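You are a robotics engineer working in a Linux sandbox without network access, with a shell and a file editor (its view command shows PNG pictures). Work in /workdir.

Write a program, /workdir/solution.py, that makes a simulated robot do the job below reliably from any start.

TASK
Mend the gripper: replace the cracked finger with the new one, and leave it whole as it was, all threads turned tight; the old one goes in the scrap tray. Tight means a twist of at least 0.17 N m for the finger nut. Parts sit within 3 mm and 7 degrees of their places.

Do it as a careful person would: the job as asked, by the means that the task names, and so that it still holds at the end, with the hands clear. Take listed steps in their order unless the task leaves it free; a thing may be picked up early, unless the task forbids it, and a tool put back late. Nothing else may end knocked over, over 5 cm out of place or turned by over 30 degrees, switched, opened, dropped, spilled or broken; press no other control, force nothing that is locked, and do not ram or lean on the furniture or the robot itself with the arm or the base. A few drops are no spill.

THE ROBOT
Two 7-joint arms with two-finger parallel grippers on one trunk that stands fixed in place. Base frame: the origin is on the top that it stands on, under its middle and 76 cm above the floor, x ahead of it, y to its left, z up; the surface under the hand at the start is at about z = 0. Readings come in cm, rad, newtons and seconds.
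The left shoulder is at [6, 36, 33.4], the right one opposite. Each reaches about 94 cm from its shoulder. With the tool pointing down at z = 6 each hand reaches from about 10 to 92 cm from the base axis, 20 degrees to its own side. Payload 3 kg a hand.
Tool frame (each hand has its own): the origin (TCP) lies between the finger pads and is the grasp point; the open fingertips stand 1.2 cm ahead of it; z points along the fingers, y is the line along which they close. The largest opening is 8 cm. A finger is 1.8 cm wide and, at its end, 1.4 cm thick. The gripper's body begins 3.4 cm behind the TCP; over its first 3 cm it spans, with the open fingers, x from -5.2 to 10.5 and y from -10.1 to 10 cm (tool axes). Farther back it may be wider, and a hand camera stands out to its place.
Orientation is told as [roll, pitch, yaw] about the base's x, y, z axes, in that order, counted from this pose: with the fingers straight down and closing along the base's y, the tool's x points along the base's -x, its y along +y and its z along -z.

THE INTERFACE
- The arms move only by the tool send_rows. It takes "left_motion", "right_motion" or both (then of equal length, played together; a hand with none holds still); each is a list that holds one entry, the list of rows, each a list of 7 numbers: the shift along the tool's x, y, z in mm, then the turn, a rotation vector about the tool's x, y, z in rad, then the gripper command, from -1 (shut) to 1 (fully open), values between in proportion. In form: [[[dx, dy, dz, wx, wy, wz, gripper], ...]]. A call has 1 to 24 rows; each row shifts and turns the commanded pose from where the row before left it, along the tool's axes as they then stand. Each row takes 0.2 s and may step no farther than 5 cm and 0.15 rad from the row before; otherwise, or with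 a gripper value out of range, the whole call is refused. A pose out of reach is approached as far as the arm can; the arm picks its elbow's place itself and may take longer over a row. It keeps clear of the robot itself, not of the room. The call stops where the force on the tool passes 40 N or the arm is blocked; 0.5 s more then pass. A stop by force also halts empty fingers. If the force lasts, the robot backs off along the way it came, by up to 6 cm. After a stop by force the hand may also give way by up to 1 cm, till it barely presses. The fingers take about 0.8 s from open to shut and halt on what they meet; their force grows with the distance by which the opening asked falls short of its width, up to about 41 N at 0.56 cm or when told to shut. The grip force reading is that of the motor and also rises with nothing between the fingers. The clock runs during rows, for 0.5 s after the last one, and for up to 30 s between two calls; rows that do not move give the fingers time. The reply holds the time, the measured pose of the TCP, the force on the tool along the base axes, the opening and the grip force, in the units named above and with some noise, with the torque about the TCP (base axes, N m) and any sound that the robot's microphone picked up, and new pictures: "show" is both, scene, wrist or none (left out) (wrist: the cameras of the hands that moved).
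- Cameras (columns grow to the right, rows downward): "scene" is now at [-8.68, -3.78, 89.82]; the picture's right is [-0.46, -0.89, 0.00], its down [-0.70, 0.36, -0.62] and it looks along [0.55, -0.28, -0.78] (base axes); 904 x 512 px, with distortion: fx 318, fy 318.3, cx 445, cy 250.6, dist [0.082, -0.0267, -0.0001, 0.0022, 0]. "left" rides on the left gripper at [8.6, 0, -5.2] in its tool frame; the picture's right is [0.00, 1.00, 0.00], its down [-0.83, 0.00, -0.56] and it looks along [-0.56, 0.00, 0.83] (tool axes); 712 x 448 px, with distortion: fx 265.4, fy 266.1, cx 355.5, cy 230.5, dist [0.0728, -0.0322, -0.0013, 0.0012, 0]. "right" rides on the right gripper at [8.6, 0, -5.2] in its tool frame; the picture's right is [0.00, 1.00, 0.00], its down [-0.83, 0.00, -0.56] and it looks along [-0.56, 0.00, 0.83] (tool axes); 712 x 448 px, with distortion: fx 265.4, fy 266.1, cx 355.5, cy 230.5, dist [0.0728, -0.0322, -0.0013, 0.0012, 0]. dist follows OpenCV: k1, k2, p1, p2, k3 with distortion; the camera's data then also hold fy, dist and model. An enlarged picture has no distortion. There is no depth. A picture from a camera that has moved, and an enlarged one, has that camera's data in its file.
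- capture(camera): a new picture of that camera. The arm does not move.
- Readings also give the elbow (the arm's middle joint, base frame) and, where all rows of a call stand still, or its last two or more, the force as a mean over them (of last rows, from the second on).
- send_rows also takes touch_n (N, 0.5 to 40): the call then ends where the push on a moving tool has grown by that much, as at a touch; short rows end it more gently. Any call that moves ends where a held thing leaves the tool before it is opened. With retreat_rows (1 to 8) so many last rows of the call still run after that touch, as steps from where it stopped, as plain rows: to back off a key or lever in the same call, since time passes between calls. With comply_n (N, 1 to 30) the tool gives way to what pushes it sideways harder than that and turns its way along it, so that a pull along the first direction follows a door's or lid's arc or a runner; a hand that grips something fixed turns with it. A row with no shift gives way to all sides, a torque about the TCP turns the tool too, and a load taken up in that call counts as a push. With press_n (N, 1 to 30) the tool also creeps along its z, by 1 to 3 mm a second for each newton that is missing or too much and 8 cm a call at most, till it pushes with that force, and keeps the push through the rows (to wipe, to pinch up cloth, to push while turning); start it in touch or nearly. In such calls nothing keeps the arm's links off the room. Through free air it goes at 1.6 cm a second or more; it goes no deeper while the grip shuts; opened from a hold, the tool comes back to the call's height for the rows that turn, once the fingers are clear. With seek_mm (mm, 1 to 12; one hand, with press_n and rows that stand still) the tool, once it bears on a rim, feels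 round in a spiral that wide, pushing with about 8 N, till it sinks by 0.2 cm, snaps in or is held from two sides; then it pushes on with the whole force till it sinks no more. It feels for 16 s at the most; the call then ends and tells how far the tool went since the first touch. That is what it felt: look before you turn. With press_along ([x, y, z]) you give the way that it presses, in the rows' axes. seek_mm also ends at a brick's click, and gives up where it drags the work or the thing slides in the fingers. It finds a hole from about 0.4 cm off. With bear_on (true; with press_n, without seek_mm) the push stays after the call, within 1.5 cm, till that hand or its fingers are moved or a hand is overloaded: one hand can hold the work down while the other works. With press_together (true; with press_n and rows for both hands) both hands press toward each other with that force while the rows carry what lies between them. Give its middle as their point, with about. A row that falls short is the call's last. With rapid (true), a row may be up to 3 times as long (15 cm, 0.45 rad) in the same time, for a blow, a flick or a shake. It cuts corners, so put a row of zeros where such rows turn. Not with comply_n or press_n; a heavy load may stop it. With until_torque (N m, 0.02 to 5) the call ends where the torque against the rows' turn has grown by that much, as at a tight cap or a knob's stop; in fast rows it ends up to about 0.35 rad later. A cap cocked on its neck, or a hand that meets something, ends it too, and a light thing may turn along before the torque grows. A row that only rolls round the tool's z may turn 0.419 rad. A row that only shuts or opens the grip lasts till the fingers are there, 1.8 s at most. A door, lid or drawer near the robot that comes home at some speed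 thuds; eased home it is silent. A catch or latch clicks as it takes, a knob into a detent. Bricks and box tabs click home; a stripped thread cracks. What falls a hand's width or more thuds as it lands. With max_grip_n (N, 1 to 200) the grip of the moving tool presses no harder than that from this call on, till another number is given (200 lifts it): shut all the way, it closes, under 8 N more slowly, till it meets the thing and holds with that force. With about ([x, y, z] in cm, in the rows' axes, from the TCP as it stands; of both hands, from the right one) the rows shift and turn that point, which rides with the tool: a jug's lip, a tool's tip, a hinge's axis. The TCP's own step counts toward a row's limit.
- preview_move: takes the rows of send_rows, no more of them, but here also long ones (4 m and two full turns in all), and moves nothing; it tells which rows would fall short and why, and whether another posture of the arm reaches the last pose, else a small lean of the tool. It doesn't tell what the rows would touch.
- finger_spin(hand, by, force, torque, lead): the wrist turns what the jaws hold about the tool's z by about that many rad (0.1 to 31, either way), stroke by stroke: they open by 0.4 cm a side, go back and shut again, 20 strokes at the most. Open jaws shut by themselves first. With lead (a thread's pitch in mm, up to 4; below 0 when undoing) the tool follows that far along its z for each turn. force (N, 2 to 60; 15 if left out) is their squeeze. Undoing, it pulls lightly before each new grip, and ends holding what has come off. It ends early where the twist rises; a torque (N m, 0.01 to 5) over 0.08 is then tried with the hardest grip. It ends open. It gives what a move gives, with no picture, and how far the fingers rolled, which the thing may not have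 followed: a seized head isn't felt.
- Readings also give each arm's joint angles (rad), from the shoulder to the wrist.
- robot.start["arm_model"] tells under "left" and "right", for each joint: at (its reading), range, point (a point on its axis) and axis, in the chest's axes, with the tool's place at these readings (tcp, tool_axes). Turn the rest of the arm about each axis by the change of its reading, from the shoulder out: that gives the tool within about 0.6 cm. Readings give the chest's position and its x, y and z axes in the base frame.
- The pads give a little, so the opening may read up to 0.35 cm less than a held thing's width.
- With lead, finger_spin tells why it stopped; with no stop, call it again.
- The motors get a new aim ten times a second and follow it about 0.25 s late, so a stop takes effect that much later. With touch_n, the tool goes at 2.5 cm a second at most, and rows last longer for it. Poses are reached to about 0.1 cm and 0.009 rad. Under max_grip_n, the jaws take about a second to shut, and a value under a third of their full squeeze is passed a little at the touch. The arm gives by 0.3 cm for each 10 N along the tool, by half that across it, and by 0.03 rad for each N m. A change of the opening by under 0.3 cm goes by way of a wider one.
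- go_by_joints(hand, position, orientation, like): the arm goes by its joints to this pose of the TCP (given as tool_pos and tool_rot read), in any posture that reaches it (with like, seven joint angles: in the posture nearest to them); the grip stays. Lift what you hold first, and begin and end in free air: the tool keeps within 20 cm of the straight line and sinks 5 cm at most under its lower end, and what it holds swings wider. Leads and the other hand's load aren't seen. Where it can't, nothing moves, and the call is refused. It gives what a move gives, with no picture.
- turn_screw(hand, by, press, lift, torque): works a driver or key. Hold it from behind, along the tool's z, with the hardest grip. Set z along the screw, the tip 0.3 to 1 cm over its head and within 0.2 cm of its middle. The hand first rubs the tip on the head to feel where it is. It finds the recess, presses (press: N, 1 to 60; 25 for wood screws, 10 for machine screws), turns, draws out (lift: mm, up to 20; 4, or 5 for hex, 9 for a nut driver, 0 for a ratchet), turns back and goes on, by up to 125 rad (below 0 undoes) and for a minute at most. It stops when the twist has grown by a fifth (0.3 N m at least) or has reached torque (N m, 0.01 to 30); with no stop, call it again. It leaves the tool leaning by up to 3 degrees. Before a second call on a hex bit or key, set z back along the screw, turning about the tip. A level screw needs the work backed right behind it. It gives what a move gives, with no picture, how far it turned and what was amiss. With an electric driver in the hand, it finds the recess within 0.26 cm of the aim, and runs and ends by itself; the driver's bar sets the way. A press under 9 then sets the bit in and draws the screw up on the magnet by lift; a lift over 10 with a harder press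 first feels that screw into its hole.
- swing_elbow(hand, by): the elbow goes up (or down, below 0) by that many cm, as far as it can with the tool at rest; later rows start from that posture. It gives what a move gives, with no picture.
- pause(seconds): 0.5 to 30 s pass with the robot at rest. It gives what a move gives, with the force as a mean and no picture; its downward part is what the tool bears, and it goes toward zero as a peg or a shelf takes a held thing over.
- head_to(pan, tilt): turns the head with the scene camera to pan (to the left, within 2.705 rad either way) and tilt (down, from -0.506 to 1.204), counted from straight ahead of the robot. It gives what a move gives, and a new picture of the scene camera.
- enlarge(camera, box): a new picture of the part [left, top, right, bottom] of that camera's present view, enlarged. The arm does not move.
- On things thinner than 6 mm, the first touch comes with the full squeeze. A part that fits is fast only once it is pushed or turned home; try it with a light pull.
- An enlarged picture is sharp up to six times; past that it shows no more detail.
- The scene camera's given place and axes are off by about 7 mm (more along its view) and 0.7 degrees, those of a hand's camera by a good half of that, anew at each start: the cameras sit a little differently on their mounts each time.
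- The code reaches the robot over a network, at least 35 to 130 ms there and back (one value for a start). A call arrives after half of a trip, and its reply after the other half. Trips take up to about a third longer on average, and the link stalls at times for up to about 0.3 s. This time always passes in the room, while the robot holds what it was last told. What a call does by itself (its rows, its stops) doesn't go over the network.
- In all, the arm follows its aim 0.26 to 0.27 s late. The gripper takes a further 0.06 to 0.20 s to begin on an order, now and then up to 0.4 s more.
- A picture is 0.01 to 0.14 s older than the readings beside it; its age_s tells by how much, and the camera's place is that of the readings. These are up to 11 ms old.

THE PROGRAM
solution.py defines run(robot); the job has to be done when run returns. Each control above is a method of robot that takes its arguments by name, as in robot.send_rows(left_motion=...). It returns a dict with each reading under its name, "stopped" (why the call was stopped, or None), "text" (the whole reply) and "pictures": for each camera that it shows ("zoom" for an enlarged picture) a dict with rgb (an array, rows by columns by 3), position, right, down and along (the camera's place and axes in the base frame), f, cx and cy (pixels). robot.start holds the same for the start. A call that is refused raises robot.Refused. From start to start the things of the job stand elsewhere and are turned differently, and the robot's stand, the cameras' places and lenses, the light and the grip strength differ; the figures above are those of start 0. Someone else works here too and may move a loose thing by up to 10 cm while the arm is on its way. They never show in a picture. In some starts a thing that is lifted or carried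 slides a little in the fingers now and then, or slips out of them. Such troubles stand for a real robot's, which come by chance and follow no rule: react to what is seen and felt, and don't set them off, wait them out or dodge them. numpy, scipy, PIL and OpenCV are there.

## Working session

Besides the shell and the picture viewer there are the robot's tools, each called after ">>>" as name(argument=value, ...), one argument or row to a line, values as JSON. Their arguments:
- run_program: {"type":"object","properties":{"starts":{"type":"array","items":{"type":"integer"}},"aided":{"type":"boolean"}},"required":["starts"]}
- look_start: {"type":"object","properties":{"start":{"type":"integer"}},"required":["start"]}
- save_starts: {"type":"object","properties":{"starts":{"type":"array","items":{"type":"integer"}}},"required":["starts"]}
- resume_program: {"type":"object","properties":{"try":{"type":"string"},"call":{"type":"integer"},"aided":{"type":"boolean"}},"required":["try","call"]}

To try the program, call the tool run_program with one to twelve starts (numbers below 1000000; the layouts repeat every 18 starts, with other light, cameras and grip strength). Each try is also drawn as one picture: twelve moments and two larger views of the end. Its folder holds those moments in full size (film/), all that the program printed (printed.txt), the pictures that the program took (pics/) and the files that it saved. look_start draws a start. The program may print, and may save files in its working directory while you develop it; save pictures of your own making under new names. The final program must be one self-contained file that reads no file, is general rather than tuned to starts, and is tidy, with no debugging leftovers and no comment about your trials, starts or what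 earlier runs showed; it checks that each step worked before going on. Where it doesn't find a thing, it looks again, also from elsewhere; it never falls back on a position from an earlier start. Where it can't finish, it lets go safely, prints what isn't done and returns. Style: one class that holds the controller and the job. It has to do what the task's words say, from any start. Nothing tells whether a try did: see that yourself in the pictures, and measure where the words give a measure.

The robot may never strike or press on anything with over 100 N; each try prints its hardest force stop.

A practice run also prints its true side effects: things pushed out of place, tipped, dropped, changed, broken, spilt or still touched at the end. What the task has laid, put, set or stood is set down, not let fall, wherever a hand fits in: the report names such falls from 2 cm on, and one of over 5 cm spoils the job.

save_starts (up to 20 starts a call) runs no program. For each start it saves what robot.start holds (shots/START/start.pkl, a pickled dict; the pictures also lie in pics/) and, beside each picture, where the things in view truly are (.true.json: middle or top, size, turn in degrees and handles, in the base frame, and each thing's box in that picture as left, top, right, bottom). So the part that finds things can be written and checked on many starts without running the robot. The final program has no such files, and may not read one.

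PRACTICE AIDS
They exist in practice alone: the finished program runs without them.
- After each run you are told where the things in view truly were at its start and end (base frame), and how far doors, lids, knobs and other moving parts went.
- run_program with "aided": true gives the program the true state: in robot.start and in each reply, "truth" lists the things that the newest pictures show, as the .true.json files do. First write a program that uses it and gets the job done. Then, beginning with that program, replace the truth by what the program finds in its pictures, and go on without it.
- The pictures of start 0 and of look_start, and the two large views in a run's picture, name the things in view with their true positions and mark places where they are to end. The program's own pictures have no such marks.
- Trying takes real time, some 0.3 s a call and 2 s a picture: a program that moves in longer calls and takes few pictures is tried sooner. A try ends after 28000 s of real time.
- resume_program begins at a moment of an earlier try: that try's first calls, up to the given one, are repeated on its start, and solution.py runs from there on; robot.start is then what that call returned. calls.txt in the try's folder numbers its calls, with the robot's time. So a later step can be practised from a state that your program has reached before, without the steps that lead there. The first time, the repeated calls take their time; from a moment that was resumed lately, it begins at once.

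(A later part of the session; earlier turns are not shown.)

```bash
cd /workdir && sed -n 420,800p dev/sol.py
```

```text
            if not any(kind is NUT for kind in on):
                low = (0, BAR_SEAT, NUT_SEAT)[len(on)]
                stud = lathe((0.29, low), (0.29, STUD_TOP - 0.1), (0.21, STUD_TOP), sides=12)
                found.append((stud + (side * STUD_X, y, 0), "steel"))
        return found

    def solids(self, without=()):
        """Everything whose place is known, apart from what the hand holds."""
        if self.gripper is None:
            return []
        found = placed(self.gripper, HOUSING + self.studs(1))
        for part in self.parts:
            if part.state in ("mounted", "loose") and not any(part is other for other in without):
                found += placed(part.pose, part.kind.solids)
        return found

    def walls(self, without=(), aloft=False, sunk=0.0):
        """The obstacles as bounding planes, each drawn down to the table. Aloft, all low things count as one slab."""
        shapes = [corners for corners, _ in self.solids(without)] + self.keep_out
        if self.gripper is not None:
            shapes.append(box(-200, 200, -200, 200, -1, self.level() + (6.8 if aloft else 0)))
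        shapes = [np.vstack([corners - (0, 0, sunk), corners * (1, 1, 0) - (0, 0, 20)]) for corners in shapes]
        return [(corners.min(0) - 2, corners.max(0) + 2, planes_of(corners)) for corners in shapes]

    @staticmethod
    def jaws(opening):
        return [((shape + (0, opening / 2, 0)) * (1, side, 1), None) for shape in (PAD, KNUCKLE) for side in (1, -1)]

    def hand_points(self, opening=None):
        """Points on the hand and its load, each with the extra room it needs."""
        jaws = np.vstack([skin(corners, 0.5) for corners, _ in self.jaws(opening or self.opening)])
        if self.held and not opening:
            jaws = np.vstack([jaws] + [apply(self.held.hold, skin(c, 0.6)) for c, _ in self.held.kind.solids])
        return np.vstack([jaws, HAND_BODY]), np.r_[np.zeros(len(jaws)), np.full(len(HAND_BODY), 0.4)]

    @staticmethod
    def room(pose, points, walls):
        """How far the points stay from the walls, up to 2 cm."""
        places, least = apply(pose, points[0]), 2.0
        for low, high, planes in walls:
            near = ((places > low) & (places < high)).all(1)
            if near.any():
                least = min(least, ((places[near] @ planes[:, :3].T + planes[:, 3]).max(1) - points[1][near]).min())
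        return least

    def above(self, pose, height, room=1.0, opening=None):
        """The pose raised by that height at least, and till the hand is that far over everything."""
        walls, points = self.walls(aloft=True), self.hand_points(opening)
        while self.room(raised(pose, height - room + 1), points, walls) < 1:
            height += 0.5
        return raised(pose, height)

    def strain(self, pose, opening, walls):
        """What speaks against putting the hand at a pose from above: 0 for nothing, infinite where it cannot go."""
        lean = np.arccos(np.clip(-pose[2, 2], -1, 1))
        if lean > 1.2:
            return np.inf
        points = self.hand_points(opening)
        if self.room(pose, points, walls) < 0.08:
            return np.inf
        spare = min(self.posture(pose)[1], self.posture(raised(pose, 6))[1])
        if spare < 0.1:
            return np.inf
        body = self.room(pose, (HAND_BODY, np.zeros(len(HAND_BODY))), walls)
        return lean + 1.5 * max(0, 0.5 - spare) + 0.5 * max(0, 1.6 - body)

    # ------------------------------------------------------------ pictures

    @staticmethod
    def camera_pose(picture):
        pose = np.eye(4)
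        left, _, right = np.linalg.svd(np.transpose([picture["right"], picture["down"], picture["along"]]))
        pose[:3, :3], pose[:3, 3] = left @ right, picture["position"]
        return pose

    def picture(self, points=None, margin=10):
        """An enlarged picture of the points, or the hand camera's whole view."""
        self.move(still=2)
        size = np.array(self.lens["rgb"].shape[1::-1])
        low, high = np.zeros(2), size
        if points is not None:
            seen = apply(inv(self.tool() @ self.mount @ self.mount_error), points)
            rays = np.clip(seen[:, :2] / np.maximum(seen[:, 2:], 1), -1.3, 1.3)
            square, (k1, k2) = (rays ** 2).sum(1, keepdims=True), self.lens["dist"][:2]
            pixels = rays * (1 + k1 * square + k2 * square ** 2) * self.lens["f"] + (self.lens["cx"], self.lens["cy"])
            low = np.clip(pixels.min(0) - margin, 0, size - 40)
            high = np.clip(pixels.max(0) + margin, low + 40, size)
        reply = self.robot.enlarge(camera="right", box=[int(v) for v in (*low, *high)])
        self.note_truth(reply)  #D
        self.mount = inv(self.tool()) @ self.camera_pose(reply["pictures"]["zoom"])
        return self.view_of(reply["pictures"]["zoom"])

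    def view_of(self, picture):
        """A picture with its camera, the solids of the jaws, and how well each pixel fits each part's colour."""
        rgb = np.asarray(picture["rgb"], np.float32)
        soft = cv2.GaussianBlur(rgb, (0, 0), 1.0) + 10
        red, blue = np.log(soft[..., 0] / soft[..., 1]), np.log(soft[..., 2] / soft[..., 1])
        if self.white is None:
            grey = (abs(red) < 0.15) & (abs(blue) < 0.15) & (soft[..., 1] > 80)
            self.white = np.median(red[grey]), np.median(blue[grey])
        red, blue = red - self.white[0], blue - self.white[1]
        colours = {"blue": ramp(blue - red, 0.3, 0.55), "red": ramp(red, 0.55, 0.8),
                   "brass": ramp(-blue, 0.15, 0.33) * ramp(red / np.maximum(-blue, 0.1), 0.46, 0.36),
                   "beige": ramp(red - blue - self.board_warmth, 0.06, 0.11) * ramp(np.maximum(red, -1.4 * blue), 0.55, 0.4),
                   "grey": ramp(np.hypot(red, blue), 0.2, 0.1)}
        nominal = self.camera_pose(picture)
        tool = nominal @ inv(self.mount)
        return Record(rgb=rgb, colours=colours, warmth=red - blue, f=picture["f"],
                      centre=np.array([picture["cx"], picture["cy"]]), nominal=nominal, camera=nominal @ self.mount_error,
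                      tool=tool, jaws=placed(tool, self.jaws(self.opening)),
                      load=placed(tool @ self.held.hold, self.held.kind.solids) if self.held else [])

    @staticmethod
    def project(view, points):
        seen = (points - view.camera[:3, 3]) @ view.camera[:3, :3]
        return seen[..., :2] / np.maximum(seen[..., 2:], 0.5) * view.f + view.centre

    @staticmethod
    def rays(view, pixels):
        """Directions through the pixels, scaled to a depth of one."""
        return np.c_[(pixels - view.centre) / view.f, np.ones(len(pixels))] @ view.camera[:3, :3].T

    def sample(self, view, image, points):
        pixels = self.project(view, points).astype(np.float32)
        return cv2.remap(image.astype(np.float32), pixels[..., 0], pixels[..., 1], cv2.INTER_LINEAR)

    @staticmethod
    def meets(origin, rays, planes, depth):
        """Which rays enter a solid before that depth."""
        slope = rays @ planes[:, :3].T
        reach = -(planes[:, :3] @ origin + planes[:, 3] + 0.01) / np.where(slope == 0, 1e-9, slope)
        enter, leave = np.where(slope < 0, reach, 0).max(1), np.where(slope >= 0, reach, np.inf).min(1)
        return (enter < leave) & (enter < depth)

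    def edges(self, view, pixels, normals, colour, reach):
        """Seeks, along each normal, the edge where the colour ends. Gives its place and whether there is one."""
        offsets = np.arange(-reach - 4, reach + 4.01, 0.5)
        lines = (pixels[:, None] + offsets[:, None] * normals[:, None]).astype(np.float32)

        def along(image):
            return cv2.remap(image.astype(np.float32), lines[..., 0], lines[..., 1], cv2.INTER_LINEAR,
                             borderMode=cv2.BORDER_REPLICATE)

        rgb = along(view.rgb)
        slope = norm(gaussian_filter1d(rgb, 2.0, axis=1, order=1), axis=2)
        if colour == "steel":
            ends = 0.6 + 0.4 * (rgb[:, :-16].sum(2) < rgb[:, 16:].sum(2))
        else:
            fits = along(view.colours[colour])
            ends = np.clip(fits[:, :-16] - fits[:, 16:], 0, 1)
        before, here, after = slope[:, 7:-9], slope[:, 8:-8], slope[:, 9:-7]
        peak = (here >= before) & (here > after)
        best = (np.sqrt(here) * ends * peak * (1 - 0.5 * (offsets[8:-8] / reach) ** 2)).argmax(1)
        at = np.arange(len(pixels)), best
        offset = offsets[best + 8] + 0.25 * (before - after)[at] / np.minimum((before - 2 * here + after)[at], -1e-6)
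        return pixels + normals * offset[:, None], (ends[at] > 0.4) & peak[at] & (here[at] > 2)

    def outline(self, view, solids, others, reach):
        """Pairs points on the visible outline of the solids with edges in the picture."""
        everything = solids + others + view.jaws + view.load
        planes = [planes_of(corners) for corners, _ in everything]
        eye, size, rows = view.camera[:3, 3], np.array(view.rgb.shape[1::-1]), [np.zeros((0, 9))]
        for k, (corners, colour) in enumerate(solids):
            if colour is None:
                continue
            flat = self.project(view, corners)
            start = cv2.convexHull(flat.astype(np.float32), returnPoints=False)[:, 0]
            end = np.roll(start, -1)
            lengths = norm(flat[end] - flat[start], axis=1)
            marks = np.r_[0, np.cumsum(lengths)]
            way = np.arange(2.5, min(marks[-1], 5000), 5)
            side = np.searchsorted(marks, way) - 1
            i, j, share = start[side], end[side], (way - marks[side]) / lengths[side]
            points = corners[i] + (corners[j] - corners[i]) * share[:, None]
            pixels, depth = self.project(view, points), (points - eye) @ view.camera[:3, 2]
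            normals = (flat[j] - flat[i])[:, ::-1] * (1, -1) / lengths[side, None]
            normals *= np.sign(((pixels - flat.mean(0)) * normals).sum(1))[:, None]
            free = (pixels > 3).all(1) & (pixels < size - 4).all(1)
            outside, inside = self.rays(view, pixels + 3 * normals), self.rays(view, pixels - 3 * normals)
            for m, (_, other) in enumerate(everything):
                if m != k and free.any():
                    free &= ~self.meets(eye, outside, planes[m], np.inf if other == colour else depth - 0.3)
                    free &= ~self.meets(eye, inside, planes[m], depth - 0.3)
            if free.any():
                found, valid = self.edges(view, pixels[free], normals[free], colour, reach)
                base = sum(len(earlier) for earlier, _ in solids[:k])
                rows.append(np.c_[i[free] + base, j[free] + base, share[free], found, normals[free], valid,
                                  np.full(len(valid), k)])
        rows = np.vstack(rows)
        return Record(i=rows[:, 0].astype(int), j=rows[:, 1].astype(int), share=rows[:, 2:3], found=rows[:, 3:5],
                      normals=rows[:, 5:7], valid=rows[:, 7] > 0, solid=rows[:, 8].astype(int))

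    def misfit(self, view, solids, pairs):
        corners = corners_of(solids)
        points = corners[pairs.i] + (corners[pairs.j] - corners[pairs.i]) * pairs.share
        return ((self.project(view, points) - pairs.found) * pairs.normals).sum(1)

    def solve(self, views, pairs, model, x, spread, scale):
        def residuals(x):
            errors = np.concatenate([self.misfit(v, model(x, v), p)[p.valid] for v, p in zip(views, pairs)])
            return np.r_[np.sign(errors) * scale * np.sqrt(np.log1p((errors / scale) ** 2)), x / spread]

        return least_squares(residuals, x, x_scale=np.minimum(spread, 1), max_nfev=12).x

    def fit(self, views, model, spread, others=(), reaches=(25, 12, 6, 4), x=None):
        """The parameters, expected within their spread of zero, that lay model(x, view) on the pictures' edges."""
        spread = np.array(spread, float)
        x = np.zeros(len(spread)) if x is None else x
        for reach in reaches:
            pairs = [self.outline(view, model(x, view), list(others), reach) for view in views]
            x = self.solve(views, pairs, model, x, spread, max(0.7, reach / 6))
        return x

    def support(self, views, solids, others):
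        """The share of the solids' visible outline that the pictures bear out."""
        good = total = 0
        for view in views:
            pairs = self.outline(view, solids, others, 5)
            slack = max(2.0, 0.05 * view.f / norm(corners_of(solids).mean(0) - view.camera[:3, 3]))
            good += (pairs.valid & (abs(self.misfit(view, solids, pairs)) < slack)).sum()
            total += len(pairs.valid)
        return good / max(total, 25)

    def paint(self, view, solids, shape, colour=None):
        """Where the solids show that colour, or without one where they show at all."""
        mask = np.zeros(shape, np.uint8)
        depths = [(corners - view.camera[:3, 3]) @ view.camera[:3, 2] for corners, _ in solids]
        for k in np.argsort([-depth.mean() for depth in depths]):
            if depths[k].min() > 0.5:
                hull = cv2.convexHull((self.project(view, solids[k][0]) * 16).astype(np.int32))
                cv2.fillConvexPoly(mask, hull, int(colour is None or solids[k][1] == colour), shift=4)
        return mask > 0

    def cutout(self, view, part, middle):
        """A small copy of the picture round a point: where it has the part's colour, and where the part could show."""
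        colour, eye = part.kind.colour, view.camera[:3, 3]
        scale = 32 * max(1, (middle - eye) @ view.camera[:3, 2]) / (size_of(part.kind) * view.f)
        offset = 48 - self.project(view, middle) * scale
        cut = Record(camera=view.camera, f=view.f * scale, centre=view.centre * scale + offset)
        shrink = np.c_[np.eye(2) * scale, offset]
        hiding = [(corners, other) for corners, other in self.solids([part]) + view.jaws + view.load
                  if other == colour or (corners[:, 2].max() > middle[2] + 1
                                         and norm(corners.mean(0) - eye) < norm(middle - eye))]
        cut.open = ((cv2.warpAffine(np.ones(view.rgb.shape[:2], np.uint8), shrink, (96, 96)) > 0)
                    & (cv2.dilate(self.paint(cut, hiding, (96, 96)).astype(np.uint8), np.ones((3, 3))) == 0))
        seen = (cv2.warpAffine(view.colours[colour], shrink, (96, 96)) > 0.5) & cut.open
        _, labels = cv2.connectedComponents(cv2.morphologyEx(seen.astype(np.uint8), cv2.MORPH_OPEN, np.ones((3, 3))))
        cut.seen = np.isin(labels, labels[30:66, 30:66]) & (labels > 0)
        return cut

    def likeness(self, cut, part, pose):
        """How well the part at that pose covers what shows of its colour (0 to 1), and its drawn shape."""
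        drawn = self.paint(cut, placed(pose, part.kind.solids), (96, 96), part.kind.colour)
        shown = drawn & cut.open
        return (shown & cut.seen).sum() / max((shown | cut.seen).sum(), 0.5 * drawn.sum(), 1), shown

    # ------------------------------------------------------------ finding things

    @staticmethod
    def resting(kind, rest, at, yaw):
        """The pose of a part that lies with the direction rest downward, its middle over the point at."""
        down = np.array(rest) / norm(rest)
        axis = np.cross(down, (0, 0, -1)) if abs(down[2]) < 0.999 else np.array([0, 1.0, 0])
        pose = frame(yaw=yaw) @ nudge((0, 0, 0), axis / norm(axis) * np.arccos(-down[2]))
        middle, bottom = apply(pose, kind.middle), apply(pose, corners_of(kind.solids))[:, 2].min()
        return shifted(pose, (at[0] - middle[0], at[1] - middle[1], at[2] - bottom))

    def patches(self, view, part):
        """Patches of a part's colour that nothing known explains: the ray through each, and its area at depth one."""
        colour = part.kind.colour
        known = [solid for solid in self.solids([part]) if solid[1] == colour] + view.jaws + view.load
        known = cv2.dilate(self.paint(view, known, view.rgb.shape[:2]).astype(np.uint8), np.ones((7, 7)))
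        mask = ((view.colours[colour] > 0.5) & (known == 0)).astype(np.uint8)
        _, _, stats, centres = cv2.connectedComponentsWithStats(cv2.morphologyEx(mask, cv2.MORPH_OPEN, np.ones((3, 3))))
        return [(ray, area / view.f ** 2) for ray, area in zip(self.rays(view, centres[1:]), stats[1:, cv2.CC_STAT_AREA])
                if area > 40]

    def sightings(self, views, part):
        """Points on or near the board at which both pictures show a patch of the part's colour and size."""
        eyes, size, found = [view.camera[:3, 3] for view in views], size_of(part.kind), []
        for pair in product(*(self.patches(view, part) for view in views)):
            point, gap = crossing(eyes, [ray for ray, _ in pair])
            areas = [area * ((point - eye) @ view.camera[:3, 2] / size) ** 2 for (_, area), eye, view in zip(pair, eyes, views)]
            top = self.gripper[2, 3] + 8 if norm(point[:2] - self.gripper[:2, 3]) < 13 else self.level() + 6
            if (gap < 0.3 * size and -2 < point[2] < top and 0.2 < min(areas) and max(areas) < 4
                    and cv2.pointPolygonTest(self.board, tuple(point[:2]), True) > -25):
                found.append(point)
        return found

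    def guesses(self, views, part, middle, turns=()):
        """For each way the part can lie, the pose that covers its colour round a point best, as (likeness, pose).

        The poses are then tilted by steps of the given sizes, for a part that leans on something.
        """
        kind, cuts = part.kind, [self.cutout(view, part, middle) for view in views]
        if min(cut.seen.sum() for cut in cuts) < 30:
            return []

        def centre(masks):
            rays = [self.rays(cut, np.argwhere(mask).mean(0)[None, ::-1])[0] for cut, mask in zip(cuts, masks)]
            return crossing([cut.camera[:3, 3] for cut in cuts], rays)[0]

        def centred(pose):
            pose = shifted(pose, target - apply(pose, kind.middle))
            shown = [self.likeness(cut, part, pose)[1] for cut in cuts]
            if all(mask.any() for mask in shown):
                pose = shifted(pose, target - centre(shown))
            return np.mean([self.likeness(cut, part, pose)[0] for cut in cuts]), pose

        target, found = centre([cut.seen for cut in cuts]), []
        for rest in kind.rests:
            best = max((centred(self.resting(kind, rest, middle, yaw)) for yaw in np.arange(24) * np.pi / 12), key=first)
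            for turn in turns:
                for axis in np.vstack([np.eye(3)[::-1], -np.eye(3)[::-1]]):
                    tried = centred(nudge((0, 0, 0), axis * turn) @ best[1])
                    if tried[0] > best[0] + 0.015 * (axis[2] == 0):
                        best = tried
            found.append(best)
        return sorted(found, key=first, reverse=True)

    def refine(self, views, part, pose):
        """Fits a loose part to the edges in the pictures. With only one of them, its height and tilt stay."""
        pivot, others = frame(apply(pose, part.kind.middle)), self.solids([part])
        freedom = 0.5 if len(views) > 1 else 0.02
        x = self.fit(views, lambda x, _: placed(adjusted(pose, pivot, x), part.kind.solids),
                     [1, 1, freedom, freedom / 8, freedom / 8, 0.3], others)
        pose = adjusted(pose, pivot, x)
        support = self.support(views, placed(pose, part.kind.solids), others)
        self.log("   refine", part.name, self.pp(pose), "mid", apply(pose, part.kind.middle).round(2), "tilt", round(np.degrees(np.arccos(pose[2, 2]))), "moved", x.round(2), "support", round(support, 2))  #D
        self.draw(views[0], placed(pose, part.kind.solids), f"refine{support:.2f}")  #D
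        return support, pose

    def looking(self, target, yaw, lean, distance, across=(0, 0)):
        """The tool pose that shows a point from that distance, off the picture's middle by across."""
        pose = frame(yaw=yaw, pitch=lean) @ FINGERS_DOWN
        camera, ray = pose @ self.mount, np.r_[across, 1]
        return shifted(pose, target - camera[:3, 3] - camera[:3, :3] @ ray / norm(ray) * distance)

    def look_down(self, x, y, height):
        """Holds the camera high over a point, or as near to it as the arm reaches, looking straight down."""
        target = np.array([x, y, 0.0])
        for inward, yaw in product(np.arange(12) * 0.05, self.rearward + [self.azimuth(target)]):
            pose = self.looking(target + inward * (self.shoulder - target) * (1, 1, 0), yaw,
                                np.arcsin(-self.mount[0, 2]), height)
            if self.posture(pose)[1] > 0.15:
                break
        self.travel(self.above(pose, 0))

    def close_views(self, part, pose):
        """Two pictures of a loose part from different sides."""
        target, views, walls = apply(pose, part.kind.middle), [], self.walls(aloft=True)
        blocks = [planes_of(corners) for corners, _ in self.solids([part])]
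        corners, points, yaw = apply(pose, corners_of(part.kind.solids)), self.hand_points(), self.angles(self.aim)[0]
        options = []
        for heading in np.linspace(*self.yaw_range(target), 12):
            for lean, distance in ((0.15, 20), (0.3, 26), (0.5, 24), (0, 30), (0.6, 32)):
                tool = self.looking(target, heading, lean, distance, (0, -0.1))
                eye = (tool @ self.mount)[:3, 3]
                if self.room(tool, points, walls) > 1 and self.posture(tool)[1] > 0.15:
                    hidden = np.any([self.meets(eye, corners - eye, planes, 0.97) for planes in blocks], 0).mean()
                    options.append((4 * hidden + distance / 20 + lean + 0.1 * abs(heading - yaw),
                                    (eye - target) / distance, tool))
        for _ in range(2):
            if options:
                _, sight, tool = min(options, key=first)
                options = [option for option in options if norm(option[1] - sight) > 0.5]
                self.travel(tool)
                views.append(self.picture(corners, 30))
        return views

    def search(self, part):
        """Looks for a loose part from above, first round where it was last, then all over the board and beside it."""
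        last = self.gripper[:3, 3] if part.pose is None else part.pose[:3, 3]
        spots = [last + self.gripper[:3, :3] @ (x, y, 0) for x, y in ((0, -8), (10, 2), (-10, 0), (0, 10))]
        spots += [apply(self.gripper, (x, y, 0)) for x, y in ((18, 8), (28, -6), (12, -18), (-8, -18), (-24, -6), (-10, 8))]
        part.state, views, doubtful = "lost", [], []
        for x, y, _ in spots:
            self.look_down(x, y, 42)
            view = self.picture(box(x - 26, x + 26, y - 26, y + 26, 0, 0))
            leads = []
            for pair in ([view, other] for other in views[::-1] if norm(other.camera[:3, 3] - view.camera[:3, 3]) > 8):
```

```bash
cd /workdir && sed -n 800,1150p dev/sol.py
```

```text
            for pair in ([view, other] for other in views[::-1] if norm(other.camera[:3, 3] - view.camera[:3, 3]) > 8):
                for point in self.sightings(pair, part):
                    if all(norm(point - lead[2]) > 2 for lead in leads + doubtful):
                        leads += [(*guess, point, pair) for guess in self.guesses(pair, part, point)[:1] if guess[0] > 0.5]
            views.append(view)
            self.log("  search", part.name, [(round(l[0], 2), l[2].round(1)) for l in leads])  #D
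            for _, pose, point, pair in sorted(leads, key=first, reverse=True)[:3]:
                doubtful.append((*self.confirm(part, pose, pair), point))
                if doubtful[-1][0] > 0.7:
                    return self.found(part, doubtful[-1][1])
        certainty, pose, _ = max(doubtful, key=first, default=(0, None, None))
        if certainty < 0.55:
            raise RuntimeError(f"the {part.name} is nowhere to be seen")
        self.found(part, pose)

    def confirm(self, part, pose, far_views):
        """Takes a close look at what seems to be the part. Gives how sure it is (0 to 1), and its pose."""
        views, best = (self.close_views(part, pose) + far_views)[:2], (0, pose)
        guesses = self.guesses(views, part, apply(pose, part.kind.middle), (0.4, 0.25, 0.15, 0.08))
        self.log("   guesses", [round(g[0], 2) for g in guesses])  #D
        for guess in [guess for likeness, guess in guesses[:3] if likeness > 0.5]:
            support, pose = self.refine(views, part, guess)
            if apply(pose, corners_of(part.kind.solids))[:, 2].min() > self.level() - BOARD_THICKNESS - 0.6:
                best = max(best, ((support + min(self.shows(view, part, pose) for view in views)) / 2, pose), key=first)
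        self.log("   confirm", part.name, round(best[0], 2))  #D
        return best

    def found(self, part, pose):
        """Notes where a part is: back on its studs, or loose."""
        part.state, part.pose = "loose", pose
        if part is self.tray:
            part.pose = frame((*apply(pose, TRAY.middle)[:2], self.level()), yaw_of(pose))
            return
        for turn in part.kind.turns:
            off = inv(self.gripper @ part.seat) @ pose @ turn
            if (norm(off[:2, 3]) < 0.3 and off[2, 2] > 0.99 and abs(yaw_of(off)) < 0.2
                    and -0.3 < off[2, 3] < 0.3 + THREAD_LENGTH * (part.kind is NUT)):
                part.state, part.pose = "mounted", raised(self.gripper @ part.seat, max(0, off[2, 3]) * (part.kind is NUT))
        self.log("  FOUND", part.name, part.state, apply(pose, part.kind.middle).round(2), self.pp(pose))  #D

    def shows(self, view, part, pose):
        """How well a picture's colours bear out that the part is at that pose (0 to 1)."""
        likeness = self.likeness(self.cutout(view, part, apply(pose, part.kind.middle)), part, pose)[0]
        self.log("   shows", part.name, round(likeness, 2))  #D
        return likeness

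    def review(self):
        """Looks whether the loose things are still where they were, and finds those that are not."""
        if all(part.state != "lost" for part in self.parts):
            self.look_down(*self.board.mean(0), 46)
            view = self.picture(np.c_[self.board, np.zeros(4)], 25)
            for part in [p for p in self.parts if p.state == "loose"]:
                if self.shows(view, part, part.pose) < (0.62 if part is self.tray else 0.4):
                    part.state = "lost"
        for part in self.parts:
            if part.state == "lost":
                self.search(part)

    def place_gripper(self, pose):
        for part in self.parts:
            if part.state == "mounted":
                part.pose = pose @ (part.seat if part.pose is None else inv(self.gripper) @ part.pose)
        self.gripper = pose

    def spot_gripper(self, view):
        """The level pose at which the colours of the mounted parts fit a picture from above best."""
        cell, eye = 0.4, view.camera[:3, 3]
        grid = np.stack(np.meshgrid(*[np.arange(-100, 101) * cell] * 2, [0]), -1)[:, :, 0] + eye * (1, 1, 0)
        height = BOARD_THICKNESS + GRIPPER_HEIGHT if self.gripper is None else self.gripper[2, 3]
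        marks = {}
        for part in self.parts:
            for mark in apply(part.seat, part.kind.marks) if part.state == "mounted" else ():
                colour = part.kind.colour
                image = 1 - view.colours["blue"] if colour == "beige" else view.colours[colour]
                layer = cv2.blur(self.sample(view, image, grid + (0, 0, height + mark[2])), (3, 3))
                marks.setdefault(colour, []).append((mark * (1, 1, 0), layer))
        best = (0, None)
        yaws = np.arange(120) * np.pi / 60 if self.gripper is None else yaw_of(self.gripper) + np.linspace(-1, 1, 41)
        for yaw in yaws:
            score = np.prod([np.mean([np.roll(layer, -(apply(frame(yaw=yaw), mark)[1::-1] / cell).round().astype(int), (0, 1))
                                      for mark, layer in group], 0) for group in marks.values()], 0)
            score = cv2.GaussianBlur(score, (0, 0), 1)
            if score.max() > best[0]:
                best = score.max(), frame(grid[np.unravel_index(score.argmax(), score.shape)] + (0, 0, height), yaw)
        self.log("  spot_gripper", round(best[0], 2), best[1] is not None and self.pp(best[1]))  #D
        return best[1] if best[0] > 0.12 else None

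    def assembly(self, pose):
        """The mounted parts on a gripper at that pose. The cracked finger stands out too little to be fitted."""
        return [(corners, None if part is self.old else colour) for part in self.parts if part.state == "mounted"
                for corners, colour in placed(pose @ part.seat, part.kind.solids)]

    def find_gripper(self):
        """Looks over the right arm's side of the table, from several places if need be. Gives the wide picture."""
        for out, aside in ((47, 8), (45, 28), (42, -10), (30, 10), (60, 14)):
            self.look_down(self.shoulder[0] + out, self.shoulder[1] + aside, 52)
            wide = self.picture()
            guess = self.spot_gripper(wide)
            if guess is None:
                continue
            view = self.picture(corners_of(self.assembly(guess)), 20)
            x = self.fit([view], lambda x, _: self.assembly(guess @ frame(x[:3], x[3])), [2, 2, 0.3, 0.2])
            pose = guess @ frame(x[:3], x[3])
            support = self.support([view], self.assembly(pose), [])
            self.log("  gripper", self.pp(pose), round(support, 2)); self.draw(view, self.assembly(pose), "gripper")  #D
            if support > 0.4:
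                self.place_gripper(pose)
                return wide
        raise RuntimeError("the gripper is nowhere to be seen")

    def find_board(self, view):
        """Outlines the even grey patch round the gripper, and the leaflet that leans back behind it."""
        cell, ground = 0.5, raised(self.gripper, -GRIPPER_HEIGHT)
        plan = np.stack(np.meshgrid(*[np.arange(-90, 91) * cell] * 2, [0]), -1)[:, :, 0]
        grid, distance = apply(ground, plan), norm(plan, axis=2)
        grey, light = self.sample(view, view.colours["grey"], grid) > 0.5, self.sample(view, view.rgb[..., 1], grid)
        light /= np.median(light[grey & (distance > 8) & (distance < 14)])

        def areas(mask):
            return cv2.connectedComponents(cv2.morphologyEx(mask.astype(np.uint8), cv2.MORPH_OPEN, np.ones((5, 5))))[1]

        labels = areas(grey & (light > 0.72))
        patch = np.isin(labels, labels[distance < 10]) & (labels > 0)
        self.board_warmth = np.median(self.sample(view, view.warmth, grid)[patch])
        self.board = cv2.boxPoints(cv2.minAreaRect(grid[patch][:, :2].astype(np.float32)))
        side = np.sign(inv(self.gripper)[1, 3])
        self.rearward = [yaw_of(self.gripper) + side * np.pi / 2]
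        behind = plan[..., 1] * side > (plan[patch][:, 1] * side).max() + 1.5
        labels = areas(grey & (light > 0.45) & behind)
        sizes = np.bincount(labels[labels > 0], minlength=1) * cell ** 2
        foot = plan[labels == sizes.argmax() if sizes.max() > 250 else behind]
        foot = foot[ConvexHull(foot[:, :2]).vertices]
        self.keep_out = [apply(ground, np.vstack([foot + (x * wide, back * side, z) for x in (-1, 1) for wide, back, z
                                                  in ((1, -0.5, 0), (3, 6.5, 27), (3, 50, 27))]))]
        self.log("  board", apply(inv(self.gripper), np.c_[self.board, np.zeros(4)])[:, :2].round(1).tolist(), side, sizes.max(), foot[:, :2].tolist())  #D

    def calibrate(self):
        """Measures how the camera sits on the hand, from views of the gripper that differ in every way."""
        start, middle, views, pairs = self.gripper, apply(self.gripper, (0, 0, 3)), [], []
        for turn, lean, distance, across in ((-1.8, 0.55, 30, (0.55, -0.1)), (-1.8, 0.25, 28, (-0.55, -0.3)),
                                             (-0.3, 0, 22, (0, -0.25)), (1.3, 0, 23, (0.3, -0.35)),
                                             (1.3, 0.7, 30, (-0.3, -0.1)), (2.3, 0.15, 22, (0, -0.25))):
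            pose = self.above(self.looking(middle, np.mean(self.yaw_range(middle)) + turn, lean, distance, across), 0, 2)
            if self.posture(pose)[1] < 0.1:
                continue
            self.travel(pose)
            view = self.picture(corners_of(self.assembly(start)), 18)
            x = self.fit([view], lambda x, _: self.assembly(start @ nudge(x[:3], x[3:])), [1, 1, 1, 0.02, 0.02, 0.05],
                         reaches=(50, 30, 15, 8))
            views.append(view)
            pairs.append(self.outline(view, self.assembly(start @ nudge(x[:3], x[3:])), [], 6))
        mounted = [part for part in self.parts if part.state == "mounted"]

        def poses(x):
            gripper = start @ frame(x[6:9], x[9])
            return [gripper @ part.seat @ nudge((a, b, 0), (0, 0, c)) for part, (a, b, c) in zip(mounted, x[10:].reshape(-1, 3))]

        def model(x, view):
            back = view.camera @ inv(view.nominal @ nudge(x[:3], x[3:6]))
            return [(corners, None if part is self.old else colour) for part, pose in zip(mounted, poses(x))
                    for corners, colour in placed(back @ pose, part.kind.solids)]

        spread = np.r_[[0.5] * 3, [0.02] * 3, 3, 3, 3, 0.3, np.ravel([self.play(part)[[0, 1, 3]] for part in mounted])]
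        x = self.solve(views, pairs, model, np.zeros(len(spread)), spread, 3)
        x = self.fit(views, model, spread, reaches=(6, 4), x=x)
        self.mount_error, self.gripper = nudge(x[:3], x[3:6]), start @ frame(x[6:9], x[9])
        for part, pose in zip(mounted, poses(x)):
            part.pose = pose
        for view in views:
            view.camera = view.nominal @ self.mount_error
        support = self.support(views, model(x, views[0]), [])
        self.log("calibrated", len(views), x[:6].round(4), self.pp(self.gripper), round(support, 2), x[10:].round(2))  #D
        if len(views) < 4 or support < 0.45:
            self.mount_error = np.eye(4)
            raise RuntimeError("the pictures of the gripper do not agree")

    @staticmethod
    def play(part):
        """How far a mounted part may sit off its seat: along x, y and z, and turned."""
        return np.array([0.004, 0.004, 0.02, 1e-4] if part.kind is NUT else [0.03, 0.03, 0.02, 0.01])

    def inspect(self, side=1, fresh=None):
        """Measures one side of the gripper from three directions, and makes sure that the part fresh is on it."""
        middle = apply(self.gripper, (side * STUD_X, 0, 0))
        yaws = np.mean(self.yaw_range(middle)) + np.array([-2.1, 0, 2.1])
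        if self.angles(self.aim)[0] > yaws[1]:
            yaws = yaws[::-1]
        self.travel(frame(middle + (0, 0, 11.5), yaws[0]) @ FINGERS_DOWN, 8)
        views = []
        for yaw in yaws:
            self.roll(self.angles(self.aim)[0] - yaw)
            views.append(self.picture(apply(self.gripper, box(3.2, 8.6, -3.6, 3.6, 0, 5.9) * (side, 1, 1)), 6))
        shown = [p for p in self.parts if p.state == "mounted" and p.seat[0, 3] * side > 0]
        pivot, studs = self.gripper @ frame((side * STUD_X, 0, 0)), placed(self.gripper, self.studs(side))

        def poses(x):
            change = pivot @ frame(x[:3], x[3]) @ inv(pivot)
            return change, [change @ self.gripper @ raised(part.seat, (inv(self.gripper) @ part.pose)[2, 3] - part.seat[2, 3])
                            @ nudge(own[:3], (0, 0, own[3])) for part, own in zip(shown, x[4:].reshape(-1, 4))]

        def model(x, _):
            change, found = poses(x)
            return placed(change, studs) + [s for part, pose in zip(shown, found) for s in placed(pose, part.kind.solids)]

        others = [s for p in self.parts if p.state in ("mounted", "loose") and not any(p is q for q in shown)
                  for s in placed(p.pose, p.kind.solids)]
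        spread = np.r_[0.3, 0.3, 0.02, 0.02, np.ravel([self.play(p) * ((4, 4, 10, 2) if p is fresh else 1) for p in shown])]
        x = self.fit(views, model, spread, others, reaches=(20, 12, 6, 4))
        support = self.support(views, model(x, None), others)
        self.log("  inspect", side, x[:4].round(3), "support", round(support, 2), x[4:].round(2))  #D
        self.draw(views[1], model(x, None), "inspect")  #D
        if support < 0.4:
            before = self.gripper
            self.find_gripper()
            if fresh is not None and np.allclose(apply(before, (STUD_X, 0, 0)), apply(self.gripper, (STUD_X, 0, 0)), atol=0.6):
                fresh.state = "lost"
            raise RuntimeError("the gripper does not look as expected")
        change, found = poses(x)
        self.place_gripper(change @ self.gripper)
        for part, pose in zip(shown, found):
            part.pose = pose
        if fresh is not None:
            support = self.support(views, placed(fresh.pose, fresh.kind.solids), self.solids([fresh]))
            self.log("   fresh", fresh.name, self.pp(inv(self.gripper @ fresh.seat) @ fresh.pose), round(support, 2))  #D
            if support < 0.4:
                fresh.state = "lost"
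                raise RuntimeError(f"the {fresh.name} is not on its studs")

    def survey(self):
        """Finds the gripper and the board, and measures the camera."""
        self.find_board(self.find_gripper())
        self.calibrate()

    def measure_hold(self, part):
        """Looks how the part sits in the jaws, where it may have slid."""
        kind = part.kind
        view = self.picture(apply(self.tool() @ part.hold, corners_of(kind.solids)), 22)
        view.load = []
        # A nut mirrors the jaws, so its outline counts for nothing in front of them.
        others, pivot = self.solids() + [(corners, "brass") for corners, _ in view.jaws], frame((0, 0, 0.4))
        spread = [0.1, 0.03, 0.1, 0.004, 0.05, 0.004] if kind is NUT else [0.3, 0.1, 0.3, 0.02, 0.1, 0.03]
        cut = self.cutout(view, part, apply(view.tool @ part.hold, kind.middle))
        # One picture does not tell how far off a nut is, so a nut is taken to slide downward only.
        down, across = -view.tool[2, :3] * (1, 0, 1), [0] if kind is NUT else np.linspace(-0.9, 0.9, 7)
        slides = [adjusted(part.hold, pivot, (*(down * drop + (x, 0, 0)), 0, turn, 0))
                  for x, drop, turn in product(across, np.linspace(-0.3, 1.2, 6), np.linspace(-0.6, 0.6, 9))]
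        best = (0, None)
        for guess in (part.hold, max(slides, key=lambda hold: self.likeness(cut, part, view.tool @ hold)[0])):
            x = self.fit([view], lambda x, _: placed(view.tool @ adjusted(guess, pivot, x), kind.solids), spread, others)
            hold = adjusted(guess, pivot, x)
            support = self.support([view], placed(view.tool @ hold, kind.solids), others)
            self.log("   hold", part.name, self.pp(hold @ part.grasp.pose), "support", round(support, 2), "w", self.now["right_grip_width"])  #D
            if support > best[0] + 0.12:
                best = support, hold
            if support > 0.8:
                break
        if best[0] > 0.4:
            part.hold = best[1]
        self.draw(view, placed(view.tool @ part.hold, kind.solids), "hold")  #D

    # ------------------------------------------------------------ picking and placing

    def seats(self, part):
        """The poses in which a part can be put on its studs."""
        seat = raised(self.gripper @ part.seat, THREAD_LENGTH * (part.kind is NUT))
        return [(0, seat @ turn) for turn in part.kind.turns]

    def free_spots(self, part, downs=((0, 0, -1),), count=24):
        """Poses to set a part down in, one of downs downward: near the work, clear of the board's rim and of things."""
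        work, spots, size = apply(self.gripper, (STUD_X, 0, 0))[:2], [], 0.85 * size_of(part.kind)
        shapes = [cv2.convexHull(corners[:, :2].astype(np.float32)) for corners, _ in self.solids([part])]
        for x in np.arange(-36, 36, 2.0):
            for y in np.arange(-24, 24, 2.0):
                at = apply(self.gripper, (x, y, -GRIPPER_HEIGHT))
                rim = cv2.pointPolygonTest(self.board, tuple(at[:2]), True) - size
                gap = min(-cv2.pointPolygonTest(shape, tuple(at[:2]), True) for shape in shapes) - size
                housing = -cv2.pointPolygonTest(shapes[0], tuple(at[:2]), True)
                if rim > 0 and gap > 1 and housing > 6:
                    spots.append((0.02 * norm(at[:2] - work) + 0.08 * max(0, 6 - rim) + 0.1 * max(0, 6 - gap)
                                  + 0.15 * max(0, 12.5 - housing) + (rim < 1 or gap < 2.5), at))
        return [(cost, self.resting(part.kind, down, at, yaw)) for cost, at in sorted(spots, key=first)[:count]
                for down in downs for yaw in yaw_of(self.gripper) + np.arange(8) * np.pi / 4]

    def tray_spots(self, part):
        return [(0.3 * abs(y) + (k > 0), self.resting(part.kind, rest, apply(self.tray.pose, (0, y, TRAY_FLOOR)), yaw))
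                for k, rest in enumerate(part.kind.rests) for y in (0, -2, 2)
                for yaw in yaw_of(self.tray.pose) + np.arange(4) * np.pi / 2]

    def easiest(self, options, hold, opening, walls, yaw):
        """Of (cost, pose of the part), the one that suits the hand best with this hold, and what it costs."""
        ranked = []
        for cost, pose in options:
            tool = pose @ inv(hold)
            if tool[2, 2] < -0.35:
                ranked.append((cost + 0.08 * abs(self.angles(tool)[0] - yaw), np.arccos(min(1, -tool[2, 2])), pose))
        best = (np.inf, None)
        for cost, lean, pose in sorted(ranked, key=lambda r: r[0] + r[1]):
            if cost + lean >= best[0]:
                break
            best = min(best, (cost + self.strain(pose @ inv(hold), opening, walls), pose), key=first)
        return best

    def plan(self, part, goals, choices):
        """Of the choices, the best grasp that suits both the part as it lies and one of the goals, or None."""
        here, there, best = self.walls(), self.walls([part], sunk=0.15), (np.inf, None, None)
        poses, yaw = [(0, part.pose @ turn) for turn in part.kind.turns], self.angles(self.aim)[0]
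        for grasp in sorted(choices, key=lambda choice: choice.cost):
            if grasp.cost < best[0]:
                cost, pose = self.easiest(poses if grasp.width else poses[:1], inv(grasp.pose), grasp.opening, here, yaw)
                if cost + grasp.cost < best[0]:
                    cost += grasp.cost + self.easiest(goals, inv(grasp.pose), grasp.opening, there,
                                                      self.angles(pose @ grasp.pose)[0])[0]
                    best = min(best, (cost, grasp, pose), key=first)
        if best[1] is not None:
            part.pose = best[2]
            self.log("  plan", part.name, round(best[0], 2), "grasp", self.pp(best[1].pose @ FINGERS_DOWN), best[1].width, "tool", self.pp(part.pose @ best[1].pose @ FINGERS_DOWN))  #D
        return best[1]

    @staticmethod
    def all_grasps(part):
        """A part's own grasps, and rough ones from every side, in which it may turn as the jaws shut."""
        kind, found = part.kind, list(part.kind.grasps)
        points = np.vstack([skin(corners, 0.3) for corners, _ in kind.solids])
        for site, yaw, lean in product(kind.sites, np.arange(24) * np.pi / 12, (0, *either_way(0.25, 0.45), -0.65, -0.85)):
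            at = inv(part.pose) @ frame(apply(part.pose, site), yaw_of(part.pose) + yaw, lean)
            x, y, z = apply(inv(at), points).T
            between = y[(abs(x) < 1.1) & (z > -1)]
            width = np.ptp(between)
            if width < 5:
                found += grasps(at @ frame((0, between.min() + width / 2, 0)), [0], [0], (0.4, 0.9), None, width + 1,
                                1 + width + 0.4 * norm(np.subtract(site, kind.middle)))
        return found

    def righting(self, part):
        """A grasp, and goals on the board, that get a part upright or nearer to it; None if there are none."""
        for rest in part.kind.rests:
            if rest[2] == -1 or np.arccos(-rest[2]) < tilt_of(part) - 0.3:
                flat = self.resting(part.kind, rest, (0, 0, 0), 0)[:3, :3]
                tip = part.kind.tip if rest[2] == -1 else 0.25
                tipped = [frame(yaw=k * np.pi / 2, pitch=tip)[:3, :3] @ (0, 0, -1) @ flat for k in range(4)]
                spots = self.free_spots(part, [rest], 12)
                spots += [(cost + 1, pose) for cost, pose in self.free_spots(part, tipped, 6)]
                grasp = self.plan(part, spots, part.kind.grasps)
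                if grasp is not None:
                    return grasp, spots
        return None

    def shifting(self, part):
        """A grasp, and goals in the open, for a part that stays on the same side; goals to right it from come first."""
        start, spots = part.pose, self.free_spots(part, [-part.pose[2, :3]])
        handy = []
```

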